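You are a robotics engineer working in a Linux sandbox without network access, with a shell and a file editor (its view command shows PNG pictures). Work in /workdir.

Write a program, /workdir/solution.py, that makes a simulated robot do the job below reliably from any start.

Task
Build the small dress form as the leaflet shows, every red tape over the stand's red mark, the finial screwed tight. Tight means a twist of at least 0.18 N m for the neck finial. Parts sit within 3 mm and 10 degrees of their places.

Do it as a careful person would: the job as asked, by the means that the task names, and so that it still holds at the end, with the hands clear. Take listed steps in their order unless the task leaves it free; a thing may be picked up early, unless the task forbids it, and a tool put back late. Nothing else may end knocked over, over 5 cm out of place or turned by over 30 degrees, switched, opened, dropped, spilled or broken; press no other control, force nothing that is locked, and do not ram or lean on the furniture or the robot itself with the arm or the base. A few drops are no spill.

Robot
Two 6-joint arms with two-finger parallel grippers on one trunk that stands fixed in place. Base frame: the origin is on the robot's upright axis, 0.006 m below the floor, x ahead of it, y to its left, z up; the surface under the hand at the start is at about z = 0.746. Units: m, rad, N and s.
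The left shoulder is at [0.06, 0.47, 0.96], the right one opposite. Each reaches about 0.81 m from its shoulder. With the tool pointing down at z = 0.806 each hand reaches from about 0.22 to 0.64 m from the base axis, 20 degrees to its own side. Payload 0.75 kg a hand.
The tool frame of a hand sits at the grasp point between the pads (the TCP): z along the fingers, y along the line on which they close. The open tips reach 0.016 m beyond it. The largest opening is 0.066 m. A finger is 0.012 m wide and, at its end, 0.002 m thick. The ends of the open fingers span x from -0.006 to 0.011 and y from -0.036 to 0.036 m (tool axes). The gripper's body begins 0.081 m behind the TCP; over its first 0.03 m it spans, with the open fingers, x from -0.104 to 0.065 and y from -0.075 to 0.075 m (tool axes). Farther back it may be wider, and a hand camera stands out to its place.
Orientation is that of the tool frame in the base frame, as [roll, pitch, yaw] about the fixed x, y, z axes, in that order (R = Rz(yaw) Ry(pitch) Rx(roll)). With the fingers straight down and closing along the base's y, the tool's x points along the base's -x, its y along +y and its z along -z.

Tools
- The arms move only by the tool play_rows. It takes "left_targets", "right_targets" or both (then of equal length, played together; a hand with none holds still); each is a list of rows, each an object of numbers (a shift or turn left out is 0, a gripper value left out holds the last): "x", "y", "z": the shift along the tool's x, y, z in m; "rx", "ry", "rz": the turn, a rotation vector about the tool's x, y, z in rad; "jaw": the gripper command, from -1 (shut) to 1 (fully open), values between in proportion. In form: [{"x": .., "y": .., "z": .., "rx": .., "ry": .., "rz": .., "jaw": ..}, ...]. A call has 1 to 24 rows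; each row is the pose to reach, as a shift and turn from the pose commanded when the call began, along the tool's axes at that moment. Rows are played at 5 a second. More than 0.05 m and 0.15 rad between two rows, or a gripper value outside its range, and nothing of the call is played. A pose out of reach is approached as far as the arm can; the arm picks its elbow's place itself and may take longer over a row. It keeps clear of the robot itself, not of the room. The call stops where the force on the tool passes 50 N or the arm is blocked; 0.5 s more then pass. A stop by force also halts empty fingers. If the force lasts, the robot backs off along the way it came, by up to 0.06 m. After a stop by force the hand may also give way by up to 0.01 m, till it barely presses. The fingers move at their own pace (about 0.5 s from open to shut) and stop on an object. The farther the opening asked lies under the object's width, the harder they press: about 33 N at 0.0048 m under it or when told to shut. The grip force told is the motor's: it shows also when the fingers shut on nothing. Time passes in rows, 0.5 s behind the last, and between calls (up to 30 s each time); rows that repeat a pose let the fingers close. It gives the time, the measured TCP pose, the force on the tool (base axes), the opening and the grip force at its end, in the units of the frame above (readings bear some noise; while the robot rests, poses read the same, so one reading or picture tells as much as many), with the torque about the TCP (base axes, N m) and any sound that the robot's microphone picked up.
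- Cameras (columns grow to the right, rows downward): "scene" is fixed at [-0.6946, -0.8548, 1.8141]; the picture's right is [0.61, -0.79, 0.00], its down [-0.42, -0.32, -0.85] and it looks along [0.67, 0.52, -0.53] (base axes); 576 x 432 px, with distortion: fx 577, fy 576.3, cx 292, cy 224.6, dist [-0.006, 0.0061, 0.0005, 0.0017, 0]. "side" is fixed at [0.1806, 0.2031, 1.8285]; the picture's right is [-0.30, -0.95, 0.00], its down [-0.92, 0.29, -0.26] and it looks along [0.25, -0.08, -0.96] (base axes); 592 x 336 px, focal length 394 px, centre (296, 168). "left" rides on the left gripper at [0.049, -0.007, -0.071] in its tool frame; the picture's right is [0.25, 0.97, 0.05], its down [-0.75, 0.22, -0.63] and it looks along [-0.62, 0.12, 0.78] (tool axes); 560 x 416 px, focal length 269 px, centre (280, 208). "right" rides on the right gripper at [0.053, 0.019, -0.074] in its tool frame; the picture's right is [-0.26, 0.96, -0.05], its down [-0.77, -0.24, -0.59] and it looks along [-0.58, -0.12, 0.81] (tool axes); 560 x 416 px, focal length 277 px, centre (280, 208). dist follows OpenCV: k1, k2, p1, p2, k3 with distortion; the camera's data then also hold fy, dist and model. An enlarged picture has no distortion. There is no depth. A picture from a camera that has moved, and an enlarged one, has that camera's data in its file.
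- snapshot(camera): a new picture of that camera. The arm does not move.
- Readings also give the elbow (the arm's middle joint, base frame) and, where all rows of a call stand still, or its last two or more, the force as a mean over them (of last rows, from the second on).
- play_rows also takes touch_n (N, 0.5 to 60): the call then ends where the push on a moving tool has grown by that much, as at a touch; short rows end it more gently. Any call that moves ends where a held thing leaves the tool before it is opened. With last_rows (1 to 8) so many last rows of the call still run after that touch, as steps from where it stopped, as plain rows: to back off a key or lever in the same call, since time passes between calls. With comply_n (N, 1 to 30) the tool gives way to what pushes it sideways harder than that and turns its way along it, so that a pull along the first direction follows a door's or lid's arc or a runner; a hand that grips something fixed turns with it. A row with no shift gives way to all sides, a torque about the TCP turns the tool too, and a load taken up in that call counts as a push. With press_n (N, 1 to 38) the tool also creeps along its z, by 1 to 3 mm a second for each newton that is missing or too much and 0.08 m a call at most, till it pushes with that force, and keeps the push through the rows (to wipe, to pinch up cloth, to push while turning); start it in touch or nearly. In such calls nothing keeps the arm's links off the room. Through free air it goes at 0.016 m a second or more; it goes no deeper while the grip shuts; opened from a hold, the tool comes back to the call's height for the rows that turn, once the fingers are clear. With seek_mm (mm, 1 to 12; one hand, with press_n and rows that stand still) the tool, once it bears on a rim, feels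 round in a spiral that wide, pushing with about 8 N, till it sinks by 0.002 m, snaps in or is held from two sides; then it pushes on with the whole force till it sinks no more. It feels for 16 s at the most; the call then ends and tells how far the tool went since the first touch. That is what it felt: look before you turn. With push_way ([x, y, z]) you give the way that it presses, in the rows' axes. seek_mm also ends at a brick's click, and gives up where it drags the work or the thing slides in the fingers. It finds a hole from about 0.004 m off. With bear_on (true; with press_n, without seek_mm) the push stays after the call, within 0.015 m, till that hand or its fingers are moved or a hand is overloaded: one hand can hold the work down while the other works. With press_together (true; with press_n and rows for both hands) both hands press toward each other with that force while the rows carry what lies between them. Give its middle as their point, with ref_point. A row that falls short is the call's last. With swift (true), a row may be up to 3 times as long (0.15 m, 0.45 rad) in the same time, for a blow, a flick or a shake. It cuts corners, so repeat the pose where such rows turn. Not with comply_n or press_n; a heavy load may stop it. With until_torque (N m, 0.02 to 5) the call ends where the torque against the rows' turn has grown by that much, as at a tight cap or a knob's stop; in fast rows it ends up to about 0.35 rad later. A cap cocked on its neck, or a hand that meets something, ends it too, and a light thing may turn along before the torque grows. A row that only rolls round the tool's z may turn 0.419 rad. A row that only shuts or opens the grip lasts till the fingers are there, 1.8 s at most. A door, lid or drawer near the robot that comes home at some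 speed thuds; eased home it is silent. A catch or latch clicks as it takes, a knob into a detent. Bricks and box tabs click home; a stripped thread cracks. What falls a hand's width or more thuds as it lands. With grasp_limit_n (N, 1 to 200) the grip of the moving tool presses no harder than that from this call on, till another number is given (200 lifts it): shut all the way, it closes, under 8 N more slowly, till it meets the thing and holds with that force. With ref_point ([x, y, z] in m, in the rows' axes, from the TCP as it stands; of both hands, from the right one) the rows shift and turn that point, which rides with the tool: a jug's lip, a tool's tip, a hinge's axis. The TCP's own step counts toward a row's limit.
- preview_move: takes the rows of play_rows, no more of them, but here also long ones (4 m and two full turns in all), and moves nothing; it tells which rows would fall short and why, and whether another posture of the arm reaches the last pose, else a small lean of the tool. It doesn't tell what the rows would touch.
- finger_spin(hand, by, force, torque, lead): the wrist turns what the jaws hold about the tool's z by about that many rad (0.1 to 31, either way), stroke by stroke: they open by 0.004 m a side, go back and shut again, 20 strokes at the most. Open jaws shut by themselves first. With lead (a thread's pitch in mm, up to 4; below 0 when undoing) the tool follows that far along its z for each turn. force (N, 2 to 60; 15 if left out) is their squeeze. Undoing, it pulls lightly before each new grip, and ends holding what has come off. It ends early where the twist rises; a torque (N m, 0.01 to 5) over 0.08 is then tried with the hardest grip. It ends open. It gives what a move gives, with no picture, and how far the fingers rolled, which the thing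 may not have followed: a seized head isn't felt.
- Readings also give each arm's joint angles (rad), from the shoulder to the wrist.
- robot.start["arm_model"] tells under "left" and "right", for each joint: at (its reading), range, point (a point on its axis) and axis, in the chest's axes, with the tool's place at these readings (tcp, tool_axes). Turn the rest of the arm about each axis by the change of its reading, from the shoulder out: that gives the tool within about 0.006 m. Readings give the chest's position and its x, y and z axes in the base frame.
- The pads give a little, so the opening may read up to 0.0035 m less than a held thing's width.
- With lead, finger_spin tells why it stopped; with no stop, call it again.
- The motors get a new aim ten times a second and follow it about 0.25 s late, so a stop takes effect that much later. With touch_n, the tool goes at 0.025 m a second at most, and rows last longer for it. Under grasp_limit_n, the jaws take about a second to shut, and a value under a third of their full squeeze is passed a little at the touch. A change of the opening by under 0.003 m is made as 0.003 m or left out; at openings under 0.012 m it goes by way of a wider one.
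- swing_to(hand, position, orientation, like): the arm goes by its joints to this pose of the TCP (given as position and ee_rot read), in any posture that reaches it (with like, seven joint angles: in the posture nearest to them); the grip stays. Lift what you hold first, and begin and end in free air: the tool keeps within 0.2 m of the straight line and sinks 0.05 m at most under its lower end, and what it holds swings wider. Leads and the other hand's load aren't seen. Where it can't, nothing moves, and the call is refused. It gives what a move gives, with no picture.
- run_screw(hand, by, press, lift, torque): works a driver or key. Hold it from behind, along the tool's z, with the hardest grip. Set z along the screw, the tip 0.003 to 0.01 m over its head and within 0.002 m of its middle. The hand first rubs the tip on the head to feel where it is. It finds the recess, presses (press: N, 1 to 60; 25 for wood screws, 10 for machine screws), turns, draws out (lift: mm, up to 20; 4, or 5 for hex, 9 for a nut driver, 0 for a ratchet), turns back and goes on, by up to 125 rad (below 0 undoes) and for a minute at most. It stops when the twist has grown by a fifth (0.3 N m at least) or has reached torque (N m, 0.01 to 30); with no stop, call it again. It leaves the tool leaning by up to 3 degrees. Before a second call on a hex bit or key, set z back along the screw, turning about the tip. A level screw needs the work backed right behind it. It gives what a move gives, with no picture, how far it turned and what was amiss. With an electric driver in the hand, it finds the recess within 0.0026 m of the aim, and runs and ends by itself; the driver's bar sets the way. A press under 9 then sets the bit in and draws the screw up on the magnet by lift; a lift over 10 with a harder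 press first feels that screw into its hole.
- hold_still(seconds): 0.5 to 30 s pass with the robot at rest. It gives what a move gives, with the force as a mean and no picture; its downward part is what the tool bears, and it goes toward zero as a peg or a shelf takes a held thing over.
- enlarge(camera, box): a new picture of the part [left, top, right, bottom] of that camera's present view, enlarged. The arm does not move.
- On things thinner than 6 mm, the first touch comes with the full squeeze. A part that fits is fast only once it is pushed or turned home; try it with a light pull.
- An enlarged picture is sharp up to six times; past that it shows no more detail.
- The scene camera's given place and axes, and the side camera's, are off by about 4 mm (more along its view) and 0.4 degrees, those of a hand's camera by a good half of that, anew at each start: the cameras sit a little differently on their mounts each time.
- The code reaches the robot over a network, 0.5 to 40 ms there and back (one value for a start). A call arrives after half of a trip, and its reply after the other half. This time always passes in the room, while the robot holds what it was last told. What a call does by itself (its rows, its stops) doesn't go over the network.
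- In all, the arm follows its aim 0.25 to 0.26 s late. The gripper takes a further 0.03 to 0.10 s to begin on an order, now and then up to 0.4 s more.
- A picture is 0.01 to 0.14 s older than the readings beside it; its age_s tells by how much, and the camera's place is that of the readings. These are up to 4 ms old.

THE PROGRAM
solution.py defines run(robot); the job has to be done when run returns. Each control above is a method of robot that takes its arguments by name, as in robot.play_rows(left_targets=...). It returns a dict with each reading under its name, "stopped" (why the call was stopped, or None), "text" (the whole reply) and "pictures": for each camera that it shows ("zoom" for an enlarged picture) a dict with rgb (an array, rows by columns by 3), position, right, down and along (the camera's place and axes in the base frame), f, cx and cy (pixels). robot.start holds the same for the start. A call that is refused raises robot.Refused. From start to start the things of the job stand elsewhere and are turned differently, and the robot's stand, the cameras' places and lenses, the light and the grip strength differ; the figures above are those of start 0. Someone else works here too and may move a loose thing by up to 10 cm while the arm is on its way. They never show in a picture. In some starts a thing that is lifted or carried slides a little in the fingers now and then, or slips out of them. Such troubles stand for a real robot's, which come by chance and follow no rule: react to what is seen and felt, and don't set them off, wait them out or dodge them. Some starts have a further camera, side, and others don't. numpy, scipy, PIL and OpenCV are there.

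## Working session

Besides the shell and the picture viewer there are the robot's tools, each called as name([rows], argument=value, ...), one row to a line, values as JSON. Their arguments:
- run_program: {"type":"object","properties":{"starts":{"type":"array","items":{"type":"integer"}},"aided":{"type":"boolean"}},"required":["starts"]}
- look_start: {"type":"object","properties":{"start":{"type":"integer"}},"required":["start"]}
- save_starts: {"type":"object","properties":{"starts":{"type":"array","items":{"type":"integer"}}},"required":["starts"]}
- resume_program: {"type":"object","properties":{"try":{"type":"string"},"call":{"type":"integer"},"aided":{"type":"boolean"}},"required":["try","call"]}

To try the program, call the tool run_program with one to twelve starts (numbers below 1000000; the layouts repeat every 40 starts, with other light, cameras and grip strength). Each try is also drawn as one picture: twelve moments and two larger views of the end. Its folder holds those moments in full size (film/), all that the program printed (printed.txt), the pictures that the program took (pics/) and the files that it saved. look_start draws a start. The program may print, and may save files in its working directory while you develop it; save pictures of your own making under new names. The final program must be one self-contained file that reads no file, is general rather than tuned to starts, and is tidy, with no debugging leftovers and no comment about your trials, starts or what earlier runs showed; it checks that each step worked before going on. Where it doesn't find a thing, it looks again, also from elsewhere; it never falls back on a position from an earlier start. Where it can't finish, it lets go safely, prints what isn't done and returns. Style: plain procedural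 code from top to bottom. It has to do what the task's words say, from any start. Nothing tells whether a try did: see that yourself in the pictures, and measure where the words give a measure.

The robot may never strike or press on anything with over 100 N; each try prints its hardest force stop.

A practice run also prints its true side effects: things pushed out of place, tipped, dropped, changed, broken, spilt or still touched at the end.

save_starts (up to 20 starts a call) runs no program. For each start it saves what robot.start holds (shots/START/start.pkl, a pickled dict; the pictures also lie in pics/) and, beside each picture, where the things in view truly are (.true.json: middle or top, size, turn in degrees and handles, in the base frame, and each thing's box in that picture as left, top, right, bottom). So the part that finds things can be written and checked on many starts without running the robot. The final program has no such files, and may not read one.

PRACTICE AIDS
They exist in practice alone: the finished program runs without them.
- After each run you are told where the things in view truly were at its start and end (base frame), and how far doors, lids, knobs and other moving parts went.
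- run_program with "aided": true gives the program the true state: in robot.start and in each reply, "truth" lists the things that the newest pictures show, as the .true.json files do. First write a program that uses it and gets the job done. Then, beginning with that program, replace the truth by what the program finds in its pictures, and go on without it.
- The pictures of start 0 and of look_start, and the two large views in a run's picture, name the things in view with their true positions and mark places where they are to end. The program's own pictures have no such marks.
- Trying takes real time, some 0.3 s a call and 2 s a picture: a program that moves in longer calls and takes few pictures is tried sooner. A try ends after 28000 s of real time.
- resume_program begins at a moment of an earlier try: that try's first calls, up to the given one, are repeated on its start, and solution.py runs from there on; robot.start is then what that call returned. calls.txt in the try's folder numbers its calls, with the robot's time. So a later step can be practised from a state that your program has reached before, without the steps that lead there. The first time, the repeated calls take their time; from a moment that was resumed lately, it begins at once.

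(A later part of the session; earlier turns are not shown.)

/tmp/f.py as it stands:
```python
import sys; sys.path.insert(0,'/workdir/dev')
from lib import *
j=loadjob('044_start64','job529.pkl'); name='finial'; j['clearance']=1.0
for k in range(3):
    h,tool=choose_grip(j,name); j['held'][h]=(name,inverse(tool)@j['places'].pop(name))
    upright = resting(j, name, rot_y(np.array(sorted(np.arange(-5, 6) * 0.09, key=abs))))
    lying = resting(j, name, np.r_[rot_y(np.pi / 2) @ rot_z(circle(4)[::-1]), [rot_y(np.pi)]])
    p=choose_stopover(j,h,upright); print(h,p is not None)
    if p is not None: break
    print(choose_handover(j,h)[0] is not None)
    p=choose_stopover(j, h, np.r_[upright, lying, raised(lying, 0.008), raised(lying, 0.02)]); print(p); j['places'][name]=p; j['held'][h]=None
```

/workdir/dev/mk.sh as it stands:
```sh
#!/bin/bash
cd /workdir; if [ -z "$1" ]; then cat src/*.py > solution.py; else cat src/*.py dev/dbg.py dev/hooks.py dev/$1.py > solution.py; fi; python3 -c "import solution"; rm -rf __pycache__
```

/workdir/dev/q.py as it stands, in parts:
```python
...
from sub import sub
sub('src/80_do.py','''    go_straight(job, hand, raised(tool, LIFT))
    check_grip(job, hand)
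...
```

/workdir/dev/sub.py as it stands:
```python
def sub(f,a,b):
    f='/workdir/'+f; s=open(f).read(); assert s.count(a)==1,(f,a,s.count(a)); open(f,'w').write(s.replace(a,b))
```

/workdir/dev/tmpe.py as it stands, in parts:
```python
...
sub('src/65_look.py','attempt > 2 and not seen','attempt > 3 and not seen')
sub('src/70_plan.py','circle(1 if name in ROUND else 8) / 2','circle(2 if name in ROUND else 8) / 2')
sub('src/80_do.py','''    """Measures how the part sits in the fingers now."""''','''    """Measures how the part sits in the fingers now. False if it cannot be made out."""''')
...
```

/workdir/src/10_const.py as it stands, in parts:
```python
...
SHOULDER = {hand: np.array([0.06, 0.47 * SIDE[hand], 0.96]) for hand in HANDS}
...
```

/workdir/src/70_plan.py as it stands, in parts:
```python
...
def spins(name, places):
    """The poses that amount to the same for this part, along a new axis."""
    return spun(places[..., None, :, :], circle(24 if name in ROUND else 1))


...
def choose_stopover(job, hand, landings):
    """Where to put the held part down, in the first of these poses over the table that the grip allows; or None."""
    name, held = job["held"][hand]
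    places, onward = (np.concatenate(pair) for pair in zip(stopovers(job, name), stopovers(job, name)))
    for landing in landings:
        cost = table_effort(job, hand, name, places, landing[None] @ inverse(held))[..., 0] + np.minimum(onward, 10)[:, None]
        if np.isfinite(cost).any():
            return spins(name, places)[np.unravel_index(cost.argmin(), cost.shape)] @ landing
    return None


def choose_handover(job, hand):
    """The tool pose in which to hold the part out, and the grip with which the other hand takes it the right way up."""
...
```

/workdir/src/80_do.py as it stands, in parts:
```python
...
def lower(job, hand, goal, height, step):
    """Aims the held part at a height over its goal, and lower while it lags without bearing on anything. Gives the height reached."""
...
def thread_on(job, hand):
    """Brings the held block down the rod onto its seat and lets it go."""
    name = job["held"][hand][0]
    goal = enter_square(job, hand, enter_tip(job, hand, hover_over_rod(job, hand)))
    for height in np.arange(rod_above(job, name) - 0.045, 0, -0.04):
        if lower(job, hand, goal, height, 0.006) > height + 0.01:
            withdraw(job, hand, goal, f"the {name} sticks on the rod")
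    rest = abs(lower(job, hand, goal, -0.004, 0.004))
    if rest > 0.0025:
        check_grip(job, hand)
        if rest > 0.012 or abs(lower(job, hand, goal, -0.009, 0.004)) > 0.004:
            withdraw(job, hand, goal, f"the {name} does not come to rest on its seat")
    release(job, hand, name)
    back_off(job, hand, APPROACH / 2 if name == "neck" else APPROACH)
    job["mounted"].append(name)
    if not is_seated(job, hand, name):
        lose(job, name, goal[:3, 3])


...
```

View /tmp/b.png

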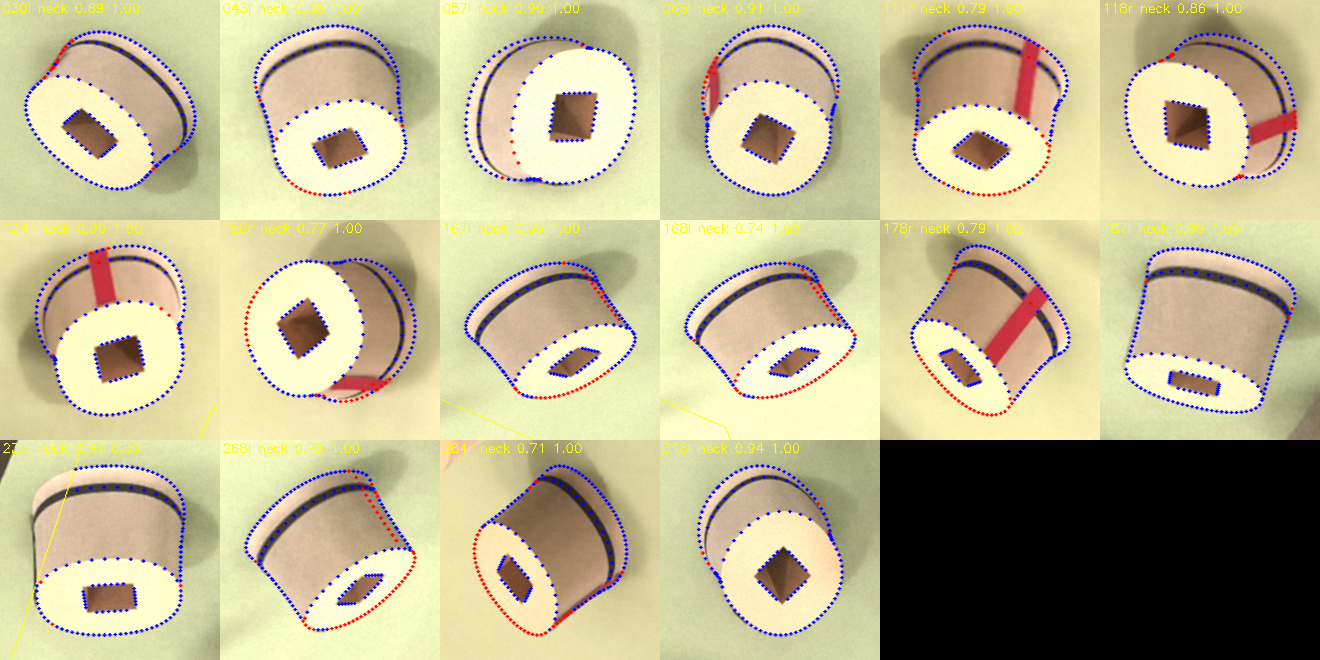

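```bash
cd /workdir && cat > /tmp/e.py <<'E'
import sys; sys.path.insert(0,'dev')
from sub import sub
sub('src/70_plan.py','''        if np.isfinite(cost).any():
            return spins(name, places)[np.unravel_index(cost.argmin(), cost.shape)] @ landing
''','''        if np.isfinite(cost).any():
            # A lying part is most easily stood up if its top points to the arm.
            T = spins(name, places) @ landing
            cost += 4 * (landing[2, 2] < 0.5) * (T[..., :2, 2] * (T[..., :2, 3] - SHOULDER[hand][:2])).sum(-1)
            return T[np.unravel_index(cost.argmin(), cost.shape)]
''')
sub('src/80_do.py','''        if lower(job, hand, goal, height, 0.006) > height + 0.01:''','''        if lower(job, hand, goal, height, 0.006) > height + 0.013:''')
E
python3 /tmp/e.py; cd dev; python3 /tmp/f.py; cd ..; dev/mk.sh t10
```

```text
left False
False
[[-0.   -0.56 -0.83  0.26]
 [ 0.   -0.83  0.56  0.05]
 [-1.    0.    0.    0.76]
 [ 0.    0.    0.    1.  ]]
right False
False
[[-0.    0.84 -0.55  0.49]
 [-0.   -0.55 -0.84 -0.09]
 [-1.    0.    0.    0.76]
 [ 0.    0.    0.    1.  ]]
right True
```

run_program(starts=[64,66,68,72,73,74,75,78,79,81,85,103], aided=true)

```text
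start 64: the program ran to its end; ended at 1026 s after 690 calls; force stops 0; side effects: none; picture: runs/046_start64/film.png
truly, at the start (base frame, m): dress form stand middle [0.324, -0.042, 0.861], turned 123.0 degrees; turned column middle [0.407, -0.124, 0.759], turned -77.0 degrees; hip block middle [0.489, 0.0, 0.759], turned -78.0 degrees; waist block middle [0.478, 0.147, 0.757], turned 44.0 degrees; bust block middle [0.464, 0.292, 0.755], turned -7.0 degrees; shoulder block middle [0.369, -0.222, 0.753], turned 100.0 degrees; neck block middle [0.48, -0.251, 0.746], turned 176.0 degrees; neck finial middle [0.269, 0.16, 0.75], turned -23.0 degrees; dress form leaflet middle [0.664, 0.202, 0.87], turned -93.0 degrees; grey thread cone middle [0.651, -0.169, 0.799], turned 103.0 degrees
truly, at the end (base frame, m): dress form stand middle [0.326, -0.036, 0.861], turned 111.0 degrees; turned column middle [0.327, -0.035, 0.778], turned -118.0 degrees; hip block middle [0.324, -0.037, 0.823], turned 111.0 degrees; waist block middle [0.325, -0.036, 0.866], turned 111.0 degrees; bust block middle [0.329, -0.035, 0.905], turned 111.0 degrees; shoulder block middle [0.326, -0.036, 0.941], turned 111.0 degrees; neck block middle [0.326, -0.036, 0.967], turned 110.0 degrees; neck finial middle [0.326, -0.036, 0.99], turned -52.0 degrees; floss box middle [0.232, -0.479, 0.745], turned -66.0 degrees; needle box middle [0.359, -0.523, 0.744], turned -13.0 degrees
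truly, parts that move: pink mailer left inner wall turns from 90 (shut) to 0 (open) degrees: 0 at the start, 0 to 0 on the way, 0 at the end; pink mailer left wall top turns from 90 (shut) to 0 (open) degrees: 0 at the start, 0 to 0 on the way, 0 at the end; pink mailer left outer wall turns from 90 (shut) to 0 (open) degrees: -0 at the start, -0 to -0 on the way, -0 at the end; pink mailer left front ear turns from 90 (shut) to 0 (open) degrees: -0 at the start, -0 to -0 on the way, -0 at the end; pink mailer left back ear turns from 90 (shut) to 0 (open) degrees: 0 at the start, 0 to 0 on the way, 0 at the end
The dress form is built and its finial is tight.

start 66: the program ran to its end; ended at 998 s after 701 calls; force stops 0; side effects: none; picture: runs/046_start66/film.png
truly, at the start (base frame, m): dress form stand middle [0.332, 0.025, 0.86], turned -91.0 degrees; turned column middle [0.248, 0.247, 0.763], turned 34.0 degrees; hip block middle [0.394, -0.298, 0.763], turned -131.0 degrees; waist block middle [0.372, 0.147, 0.761], turned -13.0 degrees; bust block middle [0.548, 0.018, 0.76], turned -7.0 degrees; shoulder block middle [0.33, 0.284, 0.758], turned -83.0 degrees; neck block middle [0.479, 0.031, 0.751], turned -51.0 degrees; neck finial middle [0.536, -0.07, 0.755], turned 94.0 degrees; dress form leaflet middle [0.602, 0.32, 0.872], turned -88.0 degrees; grey thread cone middle [0.531, -0.447, 0.805], turned 102.0 degrees
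truly, at the end (base frame, m): dress form stand middle [0.334, 0.026, 0.86], turned -91.0 degrees; turned column middle [0.334, 0.026, 0.782], turned 71.0 degrees; hip block middle [0.336, 0.026, 0.824], turned -92.0 degrees; waist block middle [0.335, 0.026, 0.865], turned -92.0 degrees; bust block middle [0.331, 0.026, 0.902], turned -93.0 degrees; shoulder block middle [0.333, 0.026, 0.935], turned -92.0 degrees; neck block middle [0.334, 0.026, 0.96], turned -93.0 degrees; neck finial middle [0.334, 0.026, 0.982], turned 52.0 degrees; floss box middle [0.258, -0.524, 0.751], turned -60.0 degrees; needle box middle [0.376, -0.524, 0.759], turned 18.0 degrees; pink mailer left inner wall middle [0.273, -0.635, 0.743], turned to 0.0 degrees (shut 90.0, open 0.0)
truly, parts that move: pink mailer left inner wall turns from 90 (shut) to 0 (open) degrees: 0 at the start, 0 to 0 on the way, 0 at the end; pink mailer left wall top turns from 90 (shut) to 0 (open) degrees: 0 at the start, 0 to 0 on the way, 0 at the end; pink mailer left back ear turns from 90 (shut) to 0 (open) degrees: 0 at the start, 0 to 0 on the way, 0 at the end; pink mailer left outer wall turns from 90 (shut) to 0 (open) degrees: -0 at the start, -0 to -0 on the way, -0 at the end; pink mailer left lid wing turns from 90 (shut) to 0 (open) degrees: 0 at the start, 0 to 0 on the way, 0 at the end
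The dress form is built and its finial is tight.

start 68: the program ran to its end; ended at 1024 s after 699 calls; force stops 0; side effects: none; picture: runs/046_start68/film.png
truly, at the start (base frame, m): dress form stand middle [0.445, 0.11, 0.854], turned 140.0 degrees; turned column middle [0.232, 0.114, 0.753], turned -23.0 degrees; hip block middle [0.297, -0.222, 0.753], turned 25.0 degrees; waist block middle [0.477, 0.313, 0.751], turned 138.0 degrees; bust block middle [0.563, 0.048, 0.75], turned -107.0 degrees; shoulder block middle [0.356, 0.32, 0.747], turned 64.0 degrees; neck block middle [0.413, 0.256, 0.74], turned 126.0 degrees; neck finial middle [0.457, -0.067, 0.745], turned -123.0 degrees; black thread cone middle [0.493, 0.517, 0.792], turned 57.0 degrees; dress form leaflet middle [0.699, 0.285, 0.857], turned -98.0 degrees
truly, at the end (base frame, m): dress form stand middle [0.385, 0.122, 0.854], turned 146.0 degrees; turned column middle [0.385, 0.122, 0.773], turned -6.0 degrees; hip block middle [0.383, 0.121, 0.817], turned 145.0 degrees; waist block middle [0.384, 0.122, 0.859], turned 145.0 degrees; bust block middle [0.387, 0.125, 0.898], turned 142.0 degrees; shoulder block middle [0.385, 0.122, 0.933], turned 145.0 degrees; neck block middle [0.385, 0.122, 0.958], turned 144.0 degrees; neck finial middle [0.385, 0.122, 0.982], turned 68.0 degrees; floss box middle [0.178, -0.398, 0.74], turned 31.0 degrees; black thread cone middle [0.493, 0.517, 0.792], turned 57.0 degrees
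truly, parts that move: pink mailer left inner wall turns from 90 (shut) to 0 (open) degrees: 0 at the start, 0 to 0 on the way, 0 at the end; pink mailer left wall top turns from 90 (shut) to 0 (open) degrees: 0 at the start, 0 to 0 on the way, 0 at the end; pink mailer left outer wall turns from 90 (shut) to 0 (open) degrees: -0 at the start, -0 to -0 on the way, -0 at the end; pink mailer left back ear turns from 90 (shut) to 0 (open) degrees: 0 at the start, 0 to 0 on the way, 0 at the end; pink mailer left lid wing turns from 90 (shut) to 0 (open) degrees: 0 at the start, 0 to 0 on the way, 0 at the end; pink mailer left front ear turns from 90 (shut) to 0 (open) degrees: -0 at the start, -0 to -0 on the way, -0 at the end
The dress form is built and its finial is tight.

start 72: the program ran to its end; ended at 1135 s after 772 calls; force stops 0; side effects: none; picture: runs/046_start72/film.png
truly, at the start (base frame, m): dress form stand middle [0.484, 0.02, 0.858], turned 47.0 degrees; turned column middle [0.359, -0.166, 0.758], turned -176.0 degrees; hip block middle [0.369, 0.265, 0.758], turned -151.0 degrees; waist block middle [0.485, -0.134, 0.756], turned 37.0 degrees; bust block middle [0.317, -0.299, 0.754], turned 55.0 degrees; shoulder block middle [0.331, 0.089, 0.752], turned -20.0 degrees; neck block middle [0.309, 0.015, 0.745], turned 169.0 degrees; neck finial middle [0.375, -0.064, 0.749], turned -72.0 degrees; pencil cup middle [0.609, -0.31, 0.783], turned 118.0 degrees; black thread cone middle [0.728, -0.139, 0.797], turned 21.0 degrees
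truly, at the end (base frame, m): dress form stand middle [0.415, 0.14, 0.858], turned 37.0 degrees; turned column middle [0.415, 0.141, 0.777], turned 113.0 degrees; hip block middle [0.413, 0.142, 0.822], turned 37.0 degrees; waist block middle [0.414, 0.141, 0.864], turned 37.0 degrees; bust block middle [0.417, 0.138, 0.903], turned 35.0 degrees; shoulder block middle [0.415, 0.14, 0.938], turned 36.0 degrees; neck block middle [0.415, 0.14, 0.963], turned 36.0 degrees; neck finial middle [0.415, 0.14, 0.986], turned -4.0 degrees
setback: the bust is not where it should be
The dress form is built and its finial is tight.

start 73: the program ran to its end; ended at 1103 s after 752 calls; force stops 0; side effects: none; picture: runs/046_start73/film.png
truly, at the start (base frame, m): dress form stand middle [0.428, 0.14, 0.875], turned 137.0 degrees; turned column middle [0.503, 0.432, 0.765], turned 12.0 degrees; hip block middle [0.508, 0.318, 0.765], turned -105.0 degrees; waist block middle [0.502, -0.034, 0.763], turned 163.0 degrees; bust block middle [0.572, 0.474, 0.761], turned 16.0 degrees; shoulder block middle [0.326, -0.04, 0.759], turned -145.0 degrees; neck block middle [0.326, -0.165, 0.751], turned 178.0 degrees; neck finial middle [0.552, -0.173, 0.756], turned -13.0 degrees; dress form leaflet middle [0.718, 0.266, 0.864], turned -101.0 degrees
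truly, at the end (base frame, m): dress form stand middle [0.397, 0.166, 0.875], turned 124.0 degrees; turned column middle [0.397, 0.167, 0.786], turned -87.0 degrees; hip block middle [0.395, 0.165, 0.835], turned 124.0 degrees; waist block middle [0.396, 0.166, 0.881], turned 123.0 degrees; bust block middle [0.399, 0.168, 0.923], turned 123.0 degrees; shoulder block middle [0.397, 0.167, 0.961], turned 123.0 degrees; neck block middle [0.396, 0.166, 0.989], turned 122.0 degrees; neck finial middle [0.397, 0.166, 1.014], turned -115.0 degrees; needle box middle [0.351, -0.495, 0.771], turned -101.0 degrees; floss box middle [0.245, -0.48, 0.75], turned -14.0 degrees; pink mailer left inner wall middle [0.326, -0.581, 0.742], turned to 0.0 degrees (shut 90.0, open 0.0); pink mailer left wall top middle [0.322, -0.618, 0.742], turned to 0.0 degrees (shut 90.0, open 0.0)
truly, parts that move: pink mailer left inner wall turns from 90 (shut) to 0 (open) degrees: 0 at the start, 0 to 0 on the way, 0 at the end; pink mailer left wall top turns from 90 (shut) to 0 (open) degrees: 0 at the start, 0 to 0 on the way, 0 at the end; pink mailer left front ear turns from 90 (shut) to 0 (open) degrees: -0 at the start, -0 to -0 on the way, -0 at the end; pink mailer left back ear turns from 90 (shut) to 0 (open) degrees: 0 at the start, 0 to 0 on the way, 0 at the end; pink mailer left outer wall turns from 90 (shut) to 0 (open) degrees: -0 at the start, -0 to -0 on the way, -0 at the end; pink mailer left lid wing turns from 90 (shut) to 0 (open) degrees: 0 at the start, 0 to 0 on the way, 0 at the end
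The dress form is built and its finial is tight.

start 74: the program ran to its end; ended at 1195 s after 757 calls; force stops 0; side effects: none; picture: runs/046_start74/film.png
truly, at the start (base frame, m): dress form stand middle [0.546, -0.153, 0.849], turned -113.0 degrees; turned column middle [0.577, 0.124, 0.753], turned 4.0 degrees; hip block middle [0.37, -0.061, 0.753], turned 150.0 degrees; waist block middle [0.417, 0.387, 0.751], turned -55.0 degrees; bust block middle [0.476, 0.046, 0.749], turned 89.0 degrees; shoulder block middle [0.357, 0.266, 0.747], turned 135.0 degrees; neck block middle [0.408, 0.02, 0.74], turned -6.0 degrees; neck finial middle [0.564, 0.069, 0.745], turned -10.0 degrees; grey thread cone middle [0.607, -0.336, 0.791], turned -59.0 degrees; needle box middle [0.503, -0.591, 0.739], turned -33.0 degrees; floss box middle [0.352, -0.617, 0.741], turned -40.0 degrees; black thread cone middle [0.765, -0.277, 0.791], turned -169.0 degrees
truly, at the end (base frame, m): dress form stand middle [0.465, -0.141, 0.849], turned -109.0 degrees; turned column middle [0.465, -0.142, 0.771], turned -24.0 degrees; hip block middle [0.467, -0.142, 0.813], turned -110.0 degrees; waist block middle [0.466, -0.141, 0.854], turned -110.0 degrees; bust block middle [0.463, -0.14, 0.891], turned -111.0 degrees; shoulder block middle [0.465, -0.141, 0.924], turned -111.0 degrees; neck block middle [0.465, -0.141, 0.948], turned -112.0 degrees; neck finial middle [0.465, -0.141, 0.97], turned 26.0 degrees
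truly, parts that move: pink mailer left inner wall turns from 90 (shut) to 0 (open) degrees: 0 at the start, 0 to 0 on the way, 0 at the end; pink mailer left wall top turns from 90 (shut) to 0 (open) degrees: 0 at the start, 0 to 0 on the way, 0 at the end; pink mailer left outer wall turns from 90 (shut) to 0 (open) degrees: -0 at the start, -0 to -0 on the way, -0 at the end; pink mailer left front ear turns from 90 (shut) to 0 (open) degrees: -0 at the start, -0 to -0 on the way, -0 at the end
The dress form is built and its finial is tight.

start 75: the program ran to its end; ended at 1228 s after 837 calls; force stops 0; side effects: none; picture: runs/046_start75/film.png
truly, at the start (base frame, m): dress form stand middle [0.408, -0.015, 0.861], turned -173.0 degrees; turned column middle [0.374, -0.169, 0.762], turned -146.0 degrees; hip block middle [0.428, -0.245, 0.762], turned -107.0 degrees; waist block middle [0.527, 0.221, 0.76], turned 43.0 degrees; bust block middle [0.402, 0.34, 0.759], turned 63.0 degrees; shoulder block middle [0.564, 0.055, 0.756], turned -36.0 degrees; neck block middle [0.5, -0.287, 0.749], turned 146.0 degrees; neck finial middle [0.541, 0.369, 0.754], turned 135.0 degrees; black thread cone middle [0.635, -0.309, 0.805], turned -177.0 degrees
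truly, at the end (base frame, m): dress form stand middle [0.361, -0.058, 0.861], turned -175.0 degrees; turned column middle [0.361, -0.057, 0.781], turned -40.0 degrees; hip block middle [0.361, -0.06, 0.825], turned -177.0 degrees; waist block middle [0.36, -0.059, 0.867], turned -177.0 degrees; bust block middle [0.36, -0.055, 0.905], turned -178.0 degrees; shoulder block middle [0.36, -0.058, 0.939], turned -175.0 degrees; neck block middle [0.361, -0.058, 0.965], turned -178.0 degrees; neck finial middle [0.361, -0.058, 0.987], turned 143.0 degrees; floss box middle [0.422, -0.527, 0.749], turned -51.0 degrees
truly, parts that move: pink mailer left inner wall turns from 90 (shut) to 0 (open) degrees: 0 at the start, 0 to 0 on the way, 0 at the end; pink mailer left wall top turns from 90 (shut) to 0 (open) degrees: 0 at the start, 0 to 0 on the way, 0 at the end; pink mailer left outer wall turns from 90 (shut) to 0 (open) degrees: -0 at the start, -0 to -0 on the way, -0 at the end
setback: the finial is not where it should be
The dress form is built and its finial is tight.

start 78: the program ran to its end; ended at 1061 s after 780 calls; force stops 0; side effects: none; picture: runs/046_start78/film.png
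truly, at the start (base frame, m): dress form stand middle [0.385, 0.071, 0.874], turned -122.0 degrees; turned column middle [0.425, -0.133, 0.769], turned -52.0 degrees; hip block middle [0.528, 0.045, 0.769], turned 131.0 degrees; waist block middle [0.447, 0.237, 0.767], turned -75.0 degrees; bust block middle [0.313, -0.257, 0.766], turned 47.0 degrees; shoulder block middle [0.345, 0.409, 0.763], turned -171.0 degrees; neck block middle [0.546, -0.084, 0.756], turned -104.0 degrees; neck finial middle [0.245, 0.338, 0.761], turned -166.0 degrees
truly, at the end (base frame, m): dress form stand middle [0.384, 0.073, 0.874], turned -124.0 degrees; turned column middle [0.384, 0.072, 0.79], turned 43.0 degrees; hip block middle [0.386, 0.071, 0.836], turned -123.0 degrees; waist block middle [0.385, 0.072, 0.88], turned -126.0 degrees; bust block middle [0.382, 0.074, 0.92], turned -126.0 degrees; shoulder block middle [0.384, 0.072, 0.956], turned -123.0 degrees; neck block middle [0.384, 0.072, 0.983], turned -125.0 degrees; neck finial middle [0.384, 0.073, 1.007], turned -68.0 degrees; floss box middle [0.347, -0.548, 0.756], turned 56.0 degrees
setback: the waist is not where it should be
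setback: the shoulder is not where it should be
The dress form is built and its finial is tight.

start 79: the program ran to its end; ended at 1096 s after 685 calls; force stops 0; side effects: none; picture: runs/046_start79/film.png
truly, at the start (base frame, m): dress form stand middle [0.484, -0.044, 0.866], turned -171.0 degrees; turned column middle [0.512, -0.178, 0.758], turned 133.0 degrees; hip block middle [0.581, -0.26, 0.758], turned -101.0 degrees; waist block middle [0.511, -0.356, 0.755], turned 167.0 degrees; bust block middle [0.366, 0.23, 0.754], turned 62.0 degrees; shoulder block middle [0.392, 0.115, 0.751], turned 175.0 degrees; neck block middle [0.399, -0.288, 0.744], turned -26.0 degrees; neck finial middle [0.338, 0.355, 0.748], turned 83.0 degrees; dress form leaflet middle [0.663, 0.228, 0.868], turned -85.0 degrees; pencil cup middle [0.728, -0.155, 0.781], turned 150.0 degrees
truly, at the end (base frame, m): dress form stand middle [0.419, -0.126, 0.866], turned -173.0 degrees; turned column middle [0.419, -0.126, 0.779], turned 157.0 degrees; hip block middle [0.419, -0.128, 0.827], turned -174.0 degrees; waist block middle [0.419, -0.126, 0.872], turned -174.0 degrees; bust block middle [0.419, -0.122, 0.914], turned -174.0 degrees; shoulder block middle [0.419, -0.125, 0.952], turned -174.0 degrees; neck block middle [0.419, -0.125, 0.98], turned -175.0 degrees; neck finial middle [0.419, -0.126, 1.005], turned -71.0 degrees; floss box middle [0.327, -0.619, 0.757], turned 44.0 degrees
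truly, parts that move: pink mailer left inner wall turns from 90 (shut) to 0 (open) degrees: 0 at the start, 0 to 0 on the way, 0 at the end; pink mailer left wall top turns from 90 (shut) to 0 (open) degrees: 0 at the start, 0 to 0 on the way, 0 at the end
setback: the bust is not where it should be
The dress form is built and its finial is tight.

start 81: the program ran to its end; ended at 933 s after 623 calls; force stops 0; side effects: none; picture: runs/046_start81/film.png
truly, at the start (base frame, m): dress form stand middle [0.375, -0.079, 0.881], turned -177.0 degrees; turned column middle [0.503, -0.048, 0.77], turned 178.0 degrees; hip block middle [0.622, -0.211, 0.77], turned 139.0 degrees; waist block middle [0.505, -0.362, 0.768], turned -138.0 degrees; bust block middle [0.332, 0.188, 0.766], turned -102.0 degrees; shoulder block middle [0.478, 0.149, 0.764], turned 169.0 degrees; neck block middle [0.365, -0.254, 0.756], turned 109.0 degrees; neck finial middle [0.598, -0.043, 0.761], turned -179.0 degrees
truly, at the end (base frame, m): dress form stand middle [0.377, -0.079, 0.881], turned -179.0 degrees; turned column middle [0.377, -0.08, 0.792], turned -168.0 degrees; hip block middle [0.377, -0.082, 0.84], turned 180.0 degrees; waist block middle [0.377, -0.081, 0.886], turned -180.0 degrees; bust block middle [0.377, -0.076, 0.929], turned 180.0 degrees; shoulder block middle [0.377, -0.079, 0.967], turned 180.0 degrees; neck block middle [0.377, -0.08, 0.995], turned 179.0 degrees; neck finial middle [0.377, -0.079, 1.021], turned 176.0 degrees; floss box middle [0.376, -0.612, 0.754], turned -14.0 degrees
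truly, parts that move: pink mailer left inner wall turns from 90 (shut) to 0 (open) degrees: 0 at the start, 0 to 0 on the way, 0 at the end; pink mailer left wall top turns from 90 (shut) to 0 (open) degrees: 0 at the start, 0 to 0 on the way, 0 at the end; pink mailer left outer wall turns from 90 (shut) to 0 (open) degrees: -0 at the start, -0 to -0 on the way, -0 at the end; pink mailer left back ear turns from 90 (shut) to 0 (open) degrees: 0 at the start, 0 to 0 on the way, 0 at the end; pink mailer left front ear turns from 90 (shut) to 0 (open) degrees: -0 at the start, -0 to -0 on the way, -0 at the end
The dress form is built and its finial is tight.

start 85: the program ran to its end; ended at 953 s after 631 calls; force stops 0; side effects: none; picture: runs/046_start85/film.png
truly, at the start (base frame, m): dress form stand middle [0.422, 0.007, 0.868], turned 3.0 degrees; turned column middle [0.45, -0.19, 0.765], turned -160.0 degrees; hip block middle [0.286, -0.204, 0.765], turned 23.0 degrees; waist block middle [0.459, 0.318, 0.763], turned 62.0 degrees; bust block middle [0.372, 0.223, 0.761], turned 98.0 degrees; shoulder block middle [0.424, -0.324, 0.759], turned 151.0 degrees; neck block middle [0.517, -0.101, 0.752], turned 92.0 degrees; neck finial middle [0.289, -0.035, 0.756], turned -116.0 degrees; grey thread cone middle [0.676, -0.111, 0.803], turned -57.0 degrees; dress form leaflet middle [0.617, 0.282, 0.879], turned -85.0 degrees
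truly, at the end (base frame, m): dress form stand middle [0.353, 0.082, 0.868], turned 3.0 degrees; turned column middle [0.353, 0.083, 0.785], turned -93.0 degrees; hip block middle [0.354, 0.085, 0.83], turned 2.0 degrees; waist block middle [0.354, 0.083, 0.874], turned 2.0 degrees; bust block middle [0.354, 0.079, 0.913], turned 2.0 degrees; shoulder block middle [0.354, 0.082, 0.949], turned 2.0 degrees; neck block middle [0.353, 0.082, 0.975], turned 1.0 degrees; neck finial middle [0.353, 0.082, 0.999], turned 171.0 degrees; floss box middle [0.367, -0.547, 0.751], turned -37.0 degrees
truly, parts that move: pink mailer left inner wall turns from 90 (shut) to 0 (open) degrees: 0 at the start, 0 to 0 on the way, 0 at the end; pink mailer left wall top turns from 90 (shut) to 0 (open) degrees: 0 at the start, 0 to 0 on the way, 0 at the end; pink mailer left outer wall turns from 90 (shut) to 0 (open) degrees: -0 at the start, -0 to -0 on the way, -0 at the end; pink mailer left back ear turns from 90 (shut) to 0 (open) degrees: 0 at the start, 0 to 0 on the way, 0 at the end; pink mailer left lid wing turns from 90 (shut) to 0 (open) degrees: 0 at the start, 0 to 0 on the way, 0 at the end
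The dress form is built and its finial is tight.

start 103: the program ran to its end; ended at 1100 s after 725 calls; force stops 0; side effects: none; picture: runs/046_start103/film.png
truly, at the start (base frame, m): dress form stand middle [0.519, -0.013, 0.881], turned 55.0 degrees; turned column middle [0.359, -0.007, 0.771], turned -44.0 degrees; hip block middle [0.456, -0.252, 0.771], turned 17.0 degrees; waist block middle [0.497, 0.286, 0.769], turned -180.0 degrees; bust block middle [0.283, 0.203, 0.768], turned -173.0 degrees; shoulder block middle [0.565, -0.145, 0.765], turned 138.0 degrees; neck block middle [0.398, 0.078, 0.758], turned -73.0 degrees; neck finial middle [0.475, 0.354, 0.762], turned 71.0 degrees; dress form leaflet middle [0.672, 0.345, 0.874], turned -79.0 degrees; black thread cone middle [0.697, 0.024, 0.81], turned 50.0 degrees
truly, at the end (base frame, m): dress form stand middle [0.421, -0.13, 0.881], turned 66.0 degrees; turned column middle [0.421, -0.129, 0.793], turned -85.0 degrees; hip block middle [0.419, -0.129, 0.841], turned 65.0 degrees; waist block middle [0.42, -0.129, 0.887], turned 65.0 degrees; bust block middle [0.423, -0.131, 0.929], turned 65.0 degrees; shoulder block middle [0.421, -0.13, 0.967], turned 65.0 degrees; neck block middle [0.421, -0.13, 0.995], turned 64.0 degrees; neck finial middle [0.421, -0.13, 1.02], turned -168.0 degrees; floss box middle [0.436, -0.524, 0.757], turned 14.0 degrees
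truly, parts that move: pink mailer left inner wall turns from 90 (shut) to 0 (open) degrees: 0 at the start, 0 to 0 on the way, 0 at the end; pink mailer left wall top turns from 90 (shut) to 0 (open) degrees: 0 at the start, 0 to 0 on the way, 0 at the end; pink mailer left front ear turns from 90 (shut) to 0 (open) degrees: -0 at the start, -0 to -0 on the way, -0 at the end; pink mailer left outer wall turns from 90 (shut) to 0 (open) degrees: -0 at the start, -0 to -0 on the way, -0 at the end
The dress form is built and its finial is tight.
```

```bash
cd /workdir && for d in runs/046_start*; do echo "$d $(grep -c STROKE $d/log.txt)"; grep -E "STROKE" $d/log.txt | tail -2 | sed 's/  */ /g' | cut -c1-175; done; grep -h ODD runs/046*/log.txt | cut -c1-150 | head
```

```text
runs/046_start103 14
 STROKE 682 2.98 above 1.2 free 0.03 felt [ 1 -2 -2 -2 -2 0 0 0 -2 2 -3 -4 -1 -2 -4] 0.0252 z 22.6 [0.421, -0.13, 1.02] -44.0 67.0
 STROKE 715 2.16 above 0.5 free 0.03 felt [ 5 10 8 9 8 10 13 10 17 12 10 17 17 20 26 28] 0.0254 z 20.6 [0.421, -0.13, 1.02] -168.0 66.0
runs/046_start64 13
 STROKE 657 2.99 above 0.9 free 0.03 felt [ 0 1 -2 2 4 1 1 -3 1 -1 -3 2 2 -2 3] 0.0237 z 21.3 [0.327, -0.036, 0.99] 55.0 115.0
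 STROKE 680 1.87 above 0.1 free 0.03 felt [ 0 2 0 1 4 11 10 8 16 15 18 22 21 27 23 26] 0.0237 z 22.8 [0.326, -0.036, 0.99] -52.0 111.0
runs/046_start66 12
 STROKE 667 1.97 above 0.2 free 0.03 felt [ 7 9 14 12 17 18 18 19 14 13 12 15 17 18 19 23] 0.022 z 21.2 [0.333, 0.025, 0.982] 57.0 -91.0
 STROKE 687 0.23 above -0.1 free 0.03 felt [14 18 26 23 27] 0.022 z 22.9 [0.334, 0.026, 0.982] 52.0 -91.0
runs/046_start68 13
 STROKE 666 2.97 above 0.7 free 0.04 felt [ 3 -1 0 0 5 -2 5 3 9 12 11 19 19 20 17 14] 0.0232 z 22.2 [0.384, 0.121, 0.982] 77.0 146.0
 STROKE 685 0.17 above 0.0 free 0.04 felt [18 23 31 28] 0.023 z 21.4 [0.385, 0.122, 0.982] 68.0 146.0
runs/046_start72 15
 STROKE 738 2.98 above 1.1 free 0.02 felt [ 2 1 4 -1 0 -3 3 1 0 3 -1 -1 3 5 1 -1] 0.0235 z 21.9 [0.415, 0.14, 0.986] 112.0 37.0
 STROKE 762 2.06 above 0.8 free 0.03 felt [ 1 1 -1 2 3 6 9 11 10 15 17 18 15 26 29 31] 0.023 z 21.8 [0.415, 0.14, 0.986] -4.0 37.0
runs/046_start73 16
 STROKE 713 1.08 above 0.4 free 0.04 felt [ 8 7 9 15 11 15 16 17 18 19 20 21 24 24 24 24] 0.0257 z 21.6 [0.396, 0.166, 1.014] -115.0 124.0
 STROKE 737 0.38 above 0.2 free 0.04 felt [ 7 11 9 14 19 26 21 28] 0.0254 z 21.8 [0.396, 0.166, 1.014] -115.0 124.0
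runs/046_start74 16
 STROKE 715 0.29 above 0.7 free 0.04 felt [18 18 13 7 2 7] 0.0221 z 21.6 [0.465, -0.141, 0.97] 27.0 -108.0
 STROKE 743 0.89 above 0.7 free 0.04 felt [ 6 8 5 10 5 12 15 18 21 17 15 14 15 10 6 3] 0.0222 z 20.7 [0.465, -0.141, 0.97] 26.0 -109.0
runs/046_start75 14
 STROKE 807 0.39 above 0.2 free 0.03 felt [23 22 21 20 19 13 10 12] 0.0228 z 21.9 [0.361, -0.058, 0.987] 144.0 -175.0
 STROKE 823 0.38 above 0.4 free 0.03 felt [16 25 23 20 19 13 15 11] 0.0228 z 22.1 [0.36, -0.058, 0.987] 143.0 -175.0
runs/046_start78 16
 STROKE 745 2.99 above 0.7 free 0.03 felt [-1 -1 -1 -1 -2 -3 -1 -3 3 4 2 -1 0 1 1] 0.0241 z 22.7 [0.384, 0.073, 1.007] -4.0 -123.0
 STROKE 770 1.13 above 0.3 free 0.03 felt [ 1 9 3 2 7 12 10 10 16 17 17 24 25 25] 0.0239 z 20.8 [0.384, 0.073, 1.007] -68.0 -124.0
runs/046_start79 12
 STROKE 644 2.97 above 0.7 free 0.03 felt [ 2 1 2 0 1 2 5 9 6 11 13 13 19 21 21 20] 0.0252 z 22.0 [0.417, -0.122, 1.005] -69.0 -173.0
 STROKE 670 0.42 above 0.2 free 0.04 felt [16 14 15 13 9 15 23 28 23] 0.0252 z 21.7 [0.419, -0.126, 1.005] -71.0 -173.0
runs/046_start81 15
 STROKE 601 2.98 above 0.9 free 0.03 felt [ 0 3 3 2 -5 2 0 2 -2 -2 -2 4 1 2 11] 0.026 z 22.1 [0.377, -0.079, 1.021] -163.0 -179.0
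 STROKE 613 0.42 above 0.5 free 0.03 felt [14 19 21 25 26 26] 0.0256 z 21.6 [0.377, -0.079, 1.021] 176.0 -179.0
runs/046_start85 13
 STROKE 599 2.98 above 0.6 free 0.03 felt [-3 5 2 7 8 4 11 10 14 12 18 20 21 19 22 20] 0.0238 z 21.4 [0.353, 0.08, 0.999] 177.0 2.0
 STROKE 617 0.13 above 0.2 free 0.03 felt [24 31 29] 0.0238 z 21.7 [0.353, 0.082, 0.999] 171.0 3.0
  ODD 576 play_rows {'right hand out of reach, approached as far as the arm can': "row 1 (row 1: the arm would meet the robot's body; short by 0.003 m
  ODD 286 play_rows {'stopped': 'stopped in row 6 (left hand): the held thing left the tool; the commanded pose is now the measured one', 'stopped in 
```

```bash
cd /workdir && cat src/00_head.py src/20_geom.py src/30_arm.py; cat src/*.py | awk '{ if (length($0)>130) n++; if (length($0)>120) m++ } END {print n, m}'; python3 -m pyflakes --version; python3 -m black --version
```

```text
"""Builds the small dress form: column, hip, waist, bust, shoulder and neck go on the stand's rod, then the finial."""
import cv2
import numpy as np
from scipy import ndimage
from scipy.sparse.csgraph import dijkstra
from scipy.spatial.transform import Rotation


# ---------------------------------------------------------------- poses

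def rot(vector):
    return cv2.Rodrigues(np.asarray(vector, float))[0]


def rotvec(R):
    return Rotation.from_matrix(R).as_rotvec()


def rot_in_plane(angle, i, j):
    R = np.zeros(np.shape(angle) + (3, 3))
    R[..., i, i] = R[..., j, j] = np.cos(angle)
    R[..., j, i], R[..., i, j], R[..., 3 - i - j, 3 - i - j] = np.sin(angle), -np.sin(angle), 1
    return R


def rot_y(angle):
    return rot_in_plane(angle, 2, 0)


def rot_z(angle):
    return rot_in_plane(angle, 0, 1)


def pointing(heading, dip, roll=0.0):
    """Axes of a tool that points along a heading and dips below the level; unrolled, its fingers close level."""
    return rot_z(heading) @ rot_y(np.pi / 2 + dip) @ rot_z(roll)


def pose(R, p):
    T = np.zeros(np.broadcast_shapes(np.shape(R)[:-2], np.shape(p)[:-1]) + (4, 4))
    T[..., :3, :3], T[..., :3, 3], T[..., 3, 3] = R, p, 1
    return T


def inverse(T):
    return pose(T[:3, :3].T, -T[:3, :3].T @ T[:3, 3])


def carry(T, points):
    return np.asarray(points) @ T[:3, :3].T + T[:3, 3]


def shifted(T, shift):
    return pose(T[..., :3, :3], T[..., :3, 3] + shift)


def raised(T, height):
    return shifted(T, UP * height)


def backed(T, distance):
    return shifted(T, -T[..., :3, 2] * np.asarray(distance)[..., None])


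def nudged(T, twist):
    """T shifted by twist[:3] and turned about its own origin by twist[3:]."""
    return pose(rot(twist[3:]) @ T[:3, :3], T[:3, 3] + twist[:3])


def twist_between(A, B):
    return np.r_[B[:3, 3] - A[:3, 3], rotvec(B[:3, :3] @ A[:3, :3].T)]


def spun(T, angle):
    return pose(T[..., :3, :3] @ rot_z(angle), T[..., :3, 3])


def norm(v):
    return np.linalg.norm(v, axis=-1)


def unit(v):
    return v / np.maximum(norm(v), 1e-12)[..., None]


def wrap(a):
    return (a + np.pi) % (2 * np.pi) - np.pi


def circle(count):
    return np.arange(count) * 2 * np.pi / count


def yaw_of(T):
    return np.arctan2(T[..., 1, 0], T[..., 0, 0])


def cross_matrix(v):
    return np.array([[0, -v[2], v[1]], [v[2], 0, -v[0]], [-v[1], v[0], 0]])


# ---------------------------------------------------------------- the arms' geometry

def links(hand, q):
    """For joint angles of any leading shape: the tool's pose, the elbow, the wrist and the forearm's axes."""
    way = -SIDE[hand]
    waist = rot_z(way * q[..., 0])
    elbow = SHOULDER[hand] + (waist @ rot_y(q[..., 1] + UPPER_ARM_SLANT))[..., 2] * UPPER_ARM
    forearm = waist @ rot_y(q[..., 1] + q[..., 2]) @ rot_z(way * q[..., 3])
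    wrist = elbow + forearm[..., 2] * FOREARM
    R = forearm @ rot_y(q[..., 4]) @ rot_z(way * q[..., 5])
    return pose(R, wrist + R[..., 2] * HAND_LENGTH), elbow, wrist, forearm


def forward(hand, q):
    return links(hand, q)[0]


def jacobian(hand, q, point):
    T, elbow, wrist, forearm = links(hand, q)
    way = -SIDE[hand]
    level = rot_z(way * q[0])[:, 1]
    axes = np.array([way * UP, level, level, way * forearm[:, 2], forearm[:, 1], way * T[:3, 2]])
    return np.c_[np.cross(axes, point - np.array([SHOULDER[hand]] * 2 + [elbow] + [wrist] * 3)), axes].T


def backward(hand, T):
    """Joint angles for tool poses of any leading shape; out of reach, the arm is stretched."""
    way, R = -SIDE[hand], T[..., :3, :3]
    w = T[..., :3, 3] - R[..., 2] * HAND_LENGTH - SHOULDER[hand]
    heading = np.arctan2(w[..., 1], w[..., 0])
    bend = np.arccos(np.clip((norm(w) ** 2 - UPPER_ARM ** 2 - FOREARM ** 2) / (2 * UPPER_ARM * FOREARM), -1, 1))
    lean = np.arctan2(norm(w[..., :2]), w[..., 2]) - np.arctan2(FOREARM * np.sin(bend), UPPER_ARM + FOREARM * np.cos(bend))
    W = rot_y(-lean - bend) @ rot_z(-heading) @ R
    return np.stack([way * heading, lean - UPPER_ARM_SLANT, bend + UPPER_ARM_SLANT, way * np.arctan2(W[..., 1, 2], W[..., 0, 2]),
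                     np.arccos(np.clip(W[..., 2, 2], -1, 1)), way * np.arctan2(W[..., 2, 1], -W[..., 2, 0])], -1)


def joint_room(q):
    """How far joint angles keep from the ends of their ranges, less a margin."""
    return np.minimum(q - JOINT_LOW, JOINT_HIGH - q).min(-1) - 0.05


def foot_error(job, hand):
    return nudged(pose(np.eye(3), SHOULDER[hand]), job["model"][FOOT[hand]]) @ pose(np.eye(3), -SHOULDER[hand])


def true_pose(job, hand, q):
    """Where the tool truly is when the joints read q."""
    return foot_error(job, hand) @ forward(hand, q + job["model"][OFFSETS[hand]])


def joints_for(job, hand, T):
    """What the joints read when the tool truly is at T."""
    return backward(hand, inverse(foot_error(job, hand)) @ T) - job["model"][OFFSETS[hand]]


def read_pose(readings, hand):
    return pose(Rotation.from_euler("xyz", readings[hand + "_ee_rot"]).as_matrix(), readings[hand + "_position"])


def joints(job, hand):
    return backward(hand, read_pose(job["readings"], hand))


def tool_pose(job, hand):
    return true_pose(job, hand, joints(job, hand))


def opening(job, hand):
    return job["readings"][hand + "_opening"]


def held_pose(job, hand):
    return tool_pose(job, hand) @ job["held"][hand][1]


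def tool_for(job, hand, T):
    """The tool pose that brings the held part to T."""
    return T @ inverse(job["held"][hand][1])
20 83
python3.13: No module named pyflakes
python3.13: No module named black
```

```bash
cd /workdir && for s in 74 75; do grep -E "STROKE|HOLD" runs/046_start$s/log.txt | tail -11 | sed 's/  */ /g' | cut -c1-175; echo; done
```

```text
 STROKE 571 2.98 above 2.7 free 0.02 felt [5] 0.0221 z 21.6 [0.465, -0.14, 0.972] -57.0 -107.0
 STROKE 594 2.99 above 2.2 free 0.02 felt [ 1 0 -3 2 2 3 3 2 0 1 -1 6 2 0 -2 4] 0.0219 z 20.2 [0.465, -0.14, 0.972] 131.0 -107.0
 STROKE 616 2.98 above 1.7 free 0.03 felt [-1 4 1 1 4 3 1 3 4 -1 2 3 -2 0 -3] 0.0221 z 21.1 [0.465, -0.14, 0.971] -42.0 -107.0
 STROKE 638 2.98 above 1.1 free 0.035 felt [ 0 0 -2 -6 -4 -2 -2 -2 -1 5 2 2 -4 2 2 -2] 0.0223 z 22.2 [0.465, -0.14, 0.971] 146.0 -107.0
 STROKE 669 2.42 above 0.6 free 0.035 felt [ 6 10 8 12 8 12 12 14 16 18 14 20 24 20 24 14] 0.0223 z 22.0 [0.465, -0.14, 0.97] 30.0 -108.0
 HOLD None [-8.0, 10.4, 17.0] [-5.21 31.99 15.52] [0. 0. 0.] 0
 STROKE 701 0.79 above 0.5 free 0.04 felt [16 3 6 4 9 2 16 17 17 20 20 22 17 15 12 4] 0.0223 z 21.4 [0.465, -0.141, 0.97] 27.0 -108.0
 HOLD None [-2.7, 5.6, 14.4] [-5.04 32.55 15.48] [0. 0. 0.] 0
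 STROKE 715 0.29 above 0.7 free 0.04 felt [18 18 13 7 2 7] 0.0221 z 21.6 [0.465, -0.141, 0.97] 27.0 -108.0
 HOLD None [-2.9, 3.3, 11.9] [-4.91 32.95 15.49] [0. 0. 0.] 0
 STROKE 743 0.89 above 0.7 free 0.04 felt [ 6 8 5 10 5 12 15 18 21 17 15 14 15 10 6 3] 0.0222 z 20.7 [0.465, -0.141, 0.97] 26.0 -109.0

 STROKE 670 2.99 above 2.8 free 0.035 felt [0] 0.0232 z 20.8 [0.359, -0.057, 0.989] 92.0 -174.0
 STROKE 692 2.98 above 2.0 free 0.035 felt [ 2 -2 0 2 -1 2 -2 -1 -1 0 -2 -5 -2 2 0] 0.0232 z 21.4 [0.36, -0.056, 0.989] -77.0 -174.0
 STROKE 714 2.98 above 1.5 free 0.035 felt [-2 -2 2 -6 0 -2 -2 0 -1 2 -2 -2 -2 -2 4] 0.0228 z 21.8 [0.36, -0.057, 0.988] 111.0 -174.0
 STROKE 735 2.99 above 1.1 free 0.03 felt [ 3 1 -1 -1 1 -3 0 -3 0 -3 0 1 0 1 1] 0.0228 z 20.6 [0.36, -0.056, 0.988] -62.0 -174.0
 STROKE 769 2.98 above 0.6 free 0.03 felt [10 7 10 15 15 16 13 13 10 6 5 11 8 20 25 17] 0.0228 z 21.2 [0.36, -0.057, 0.987] 149.0 -175.0
 HOLD None [-6.1, 9.8, 13.6] [ 2.42 38.43 15.51] [0. 0. 0.] 0
 STROKE 790 0.34 above 0.3 free 0.03 felt [21 19 19 15 7 12 11] 0.0232 z 22.4 [0.36, -0.057, 0.987] 145.0 -175.0
 HOLD None [-4.9, 7.6, 10.0] [ 2.17 38.92 15.5 ] [0. 0. 0.] 0
 STROKE 807 0.39 above 0.2 free 0.03 felt [23 22 21 20 19 13 10 12] 0.0228 z 21.9 [0.361, -0.058, 0.987] 144.0 -175.0
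 HOLD None [-2.7, 4.6, 10.2] [ 1.56 38.63 15.41] [0. 0. 0.] 0
 STROKE 823 0.38 above 0.4 free 0.03 felt [16 25 23 20 19 13 15 11] 0.0228 z 22.1 [0.36, -0.058, 0.987] 143.0 -175.0
```

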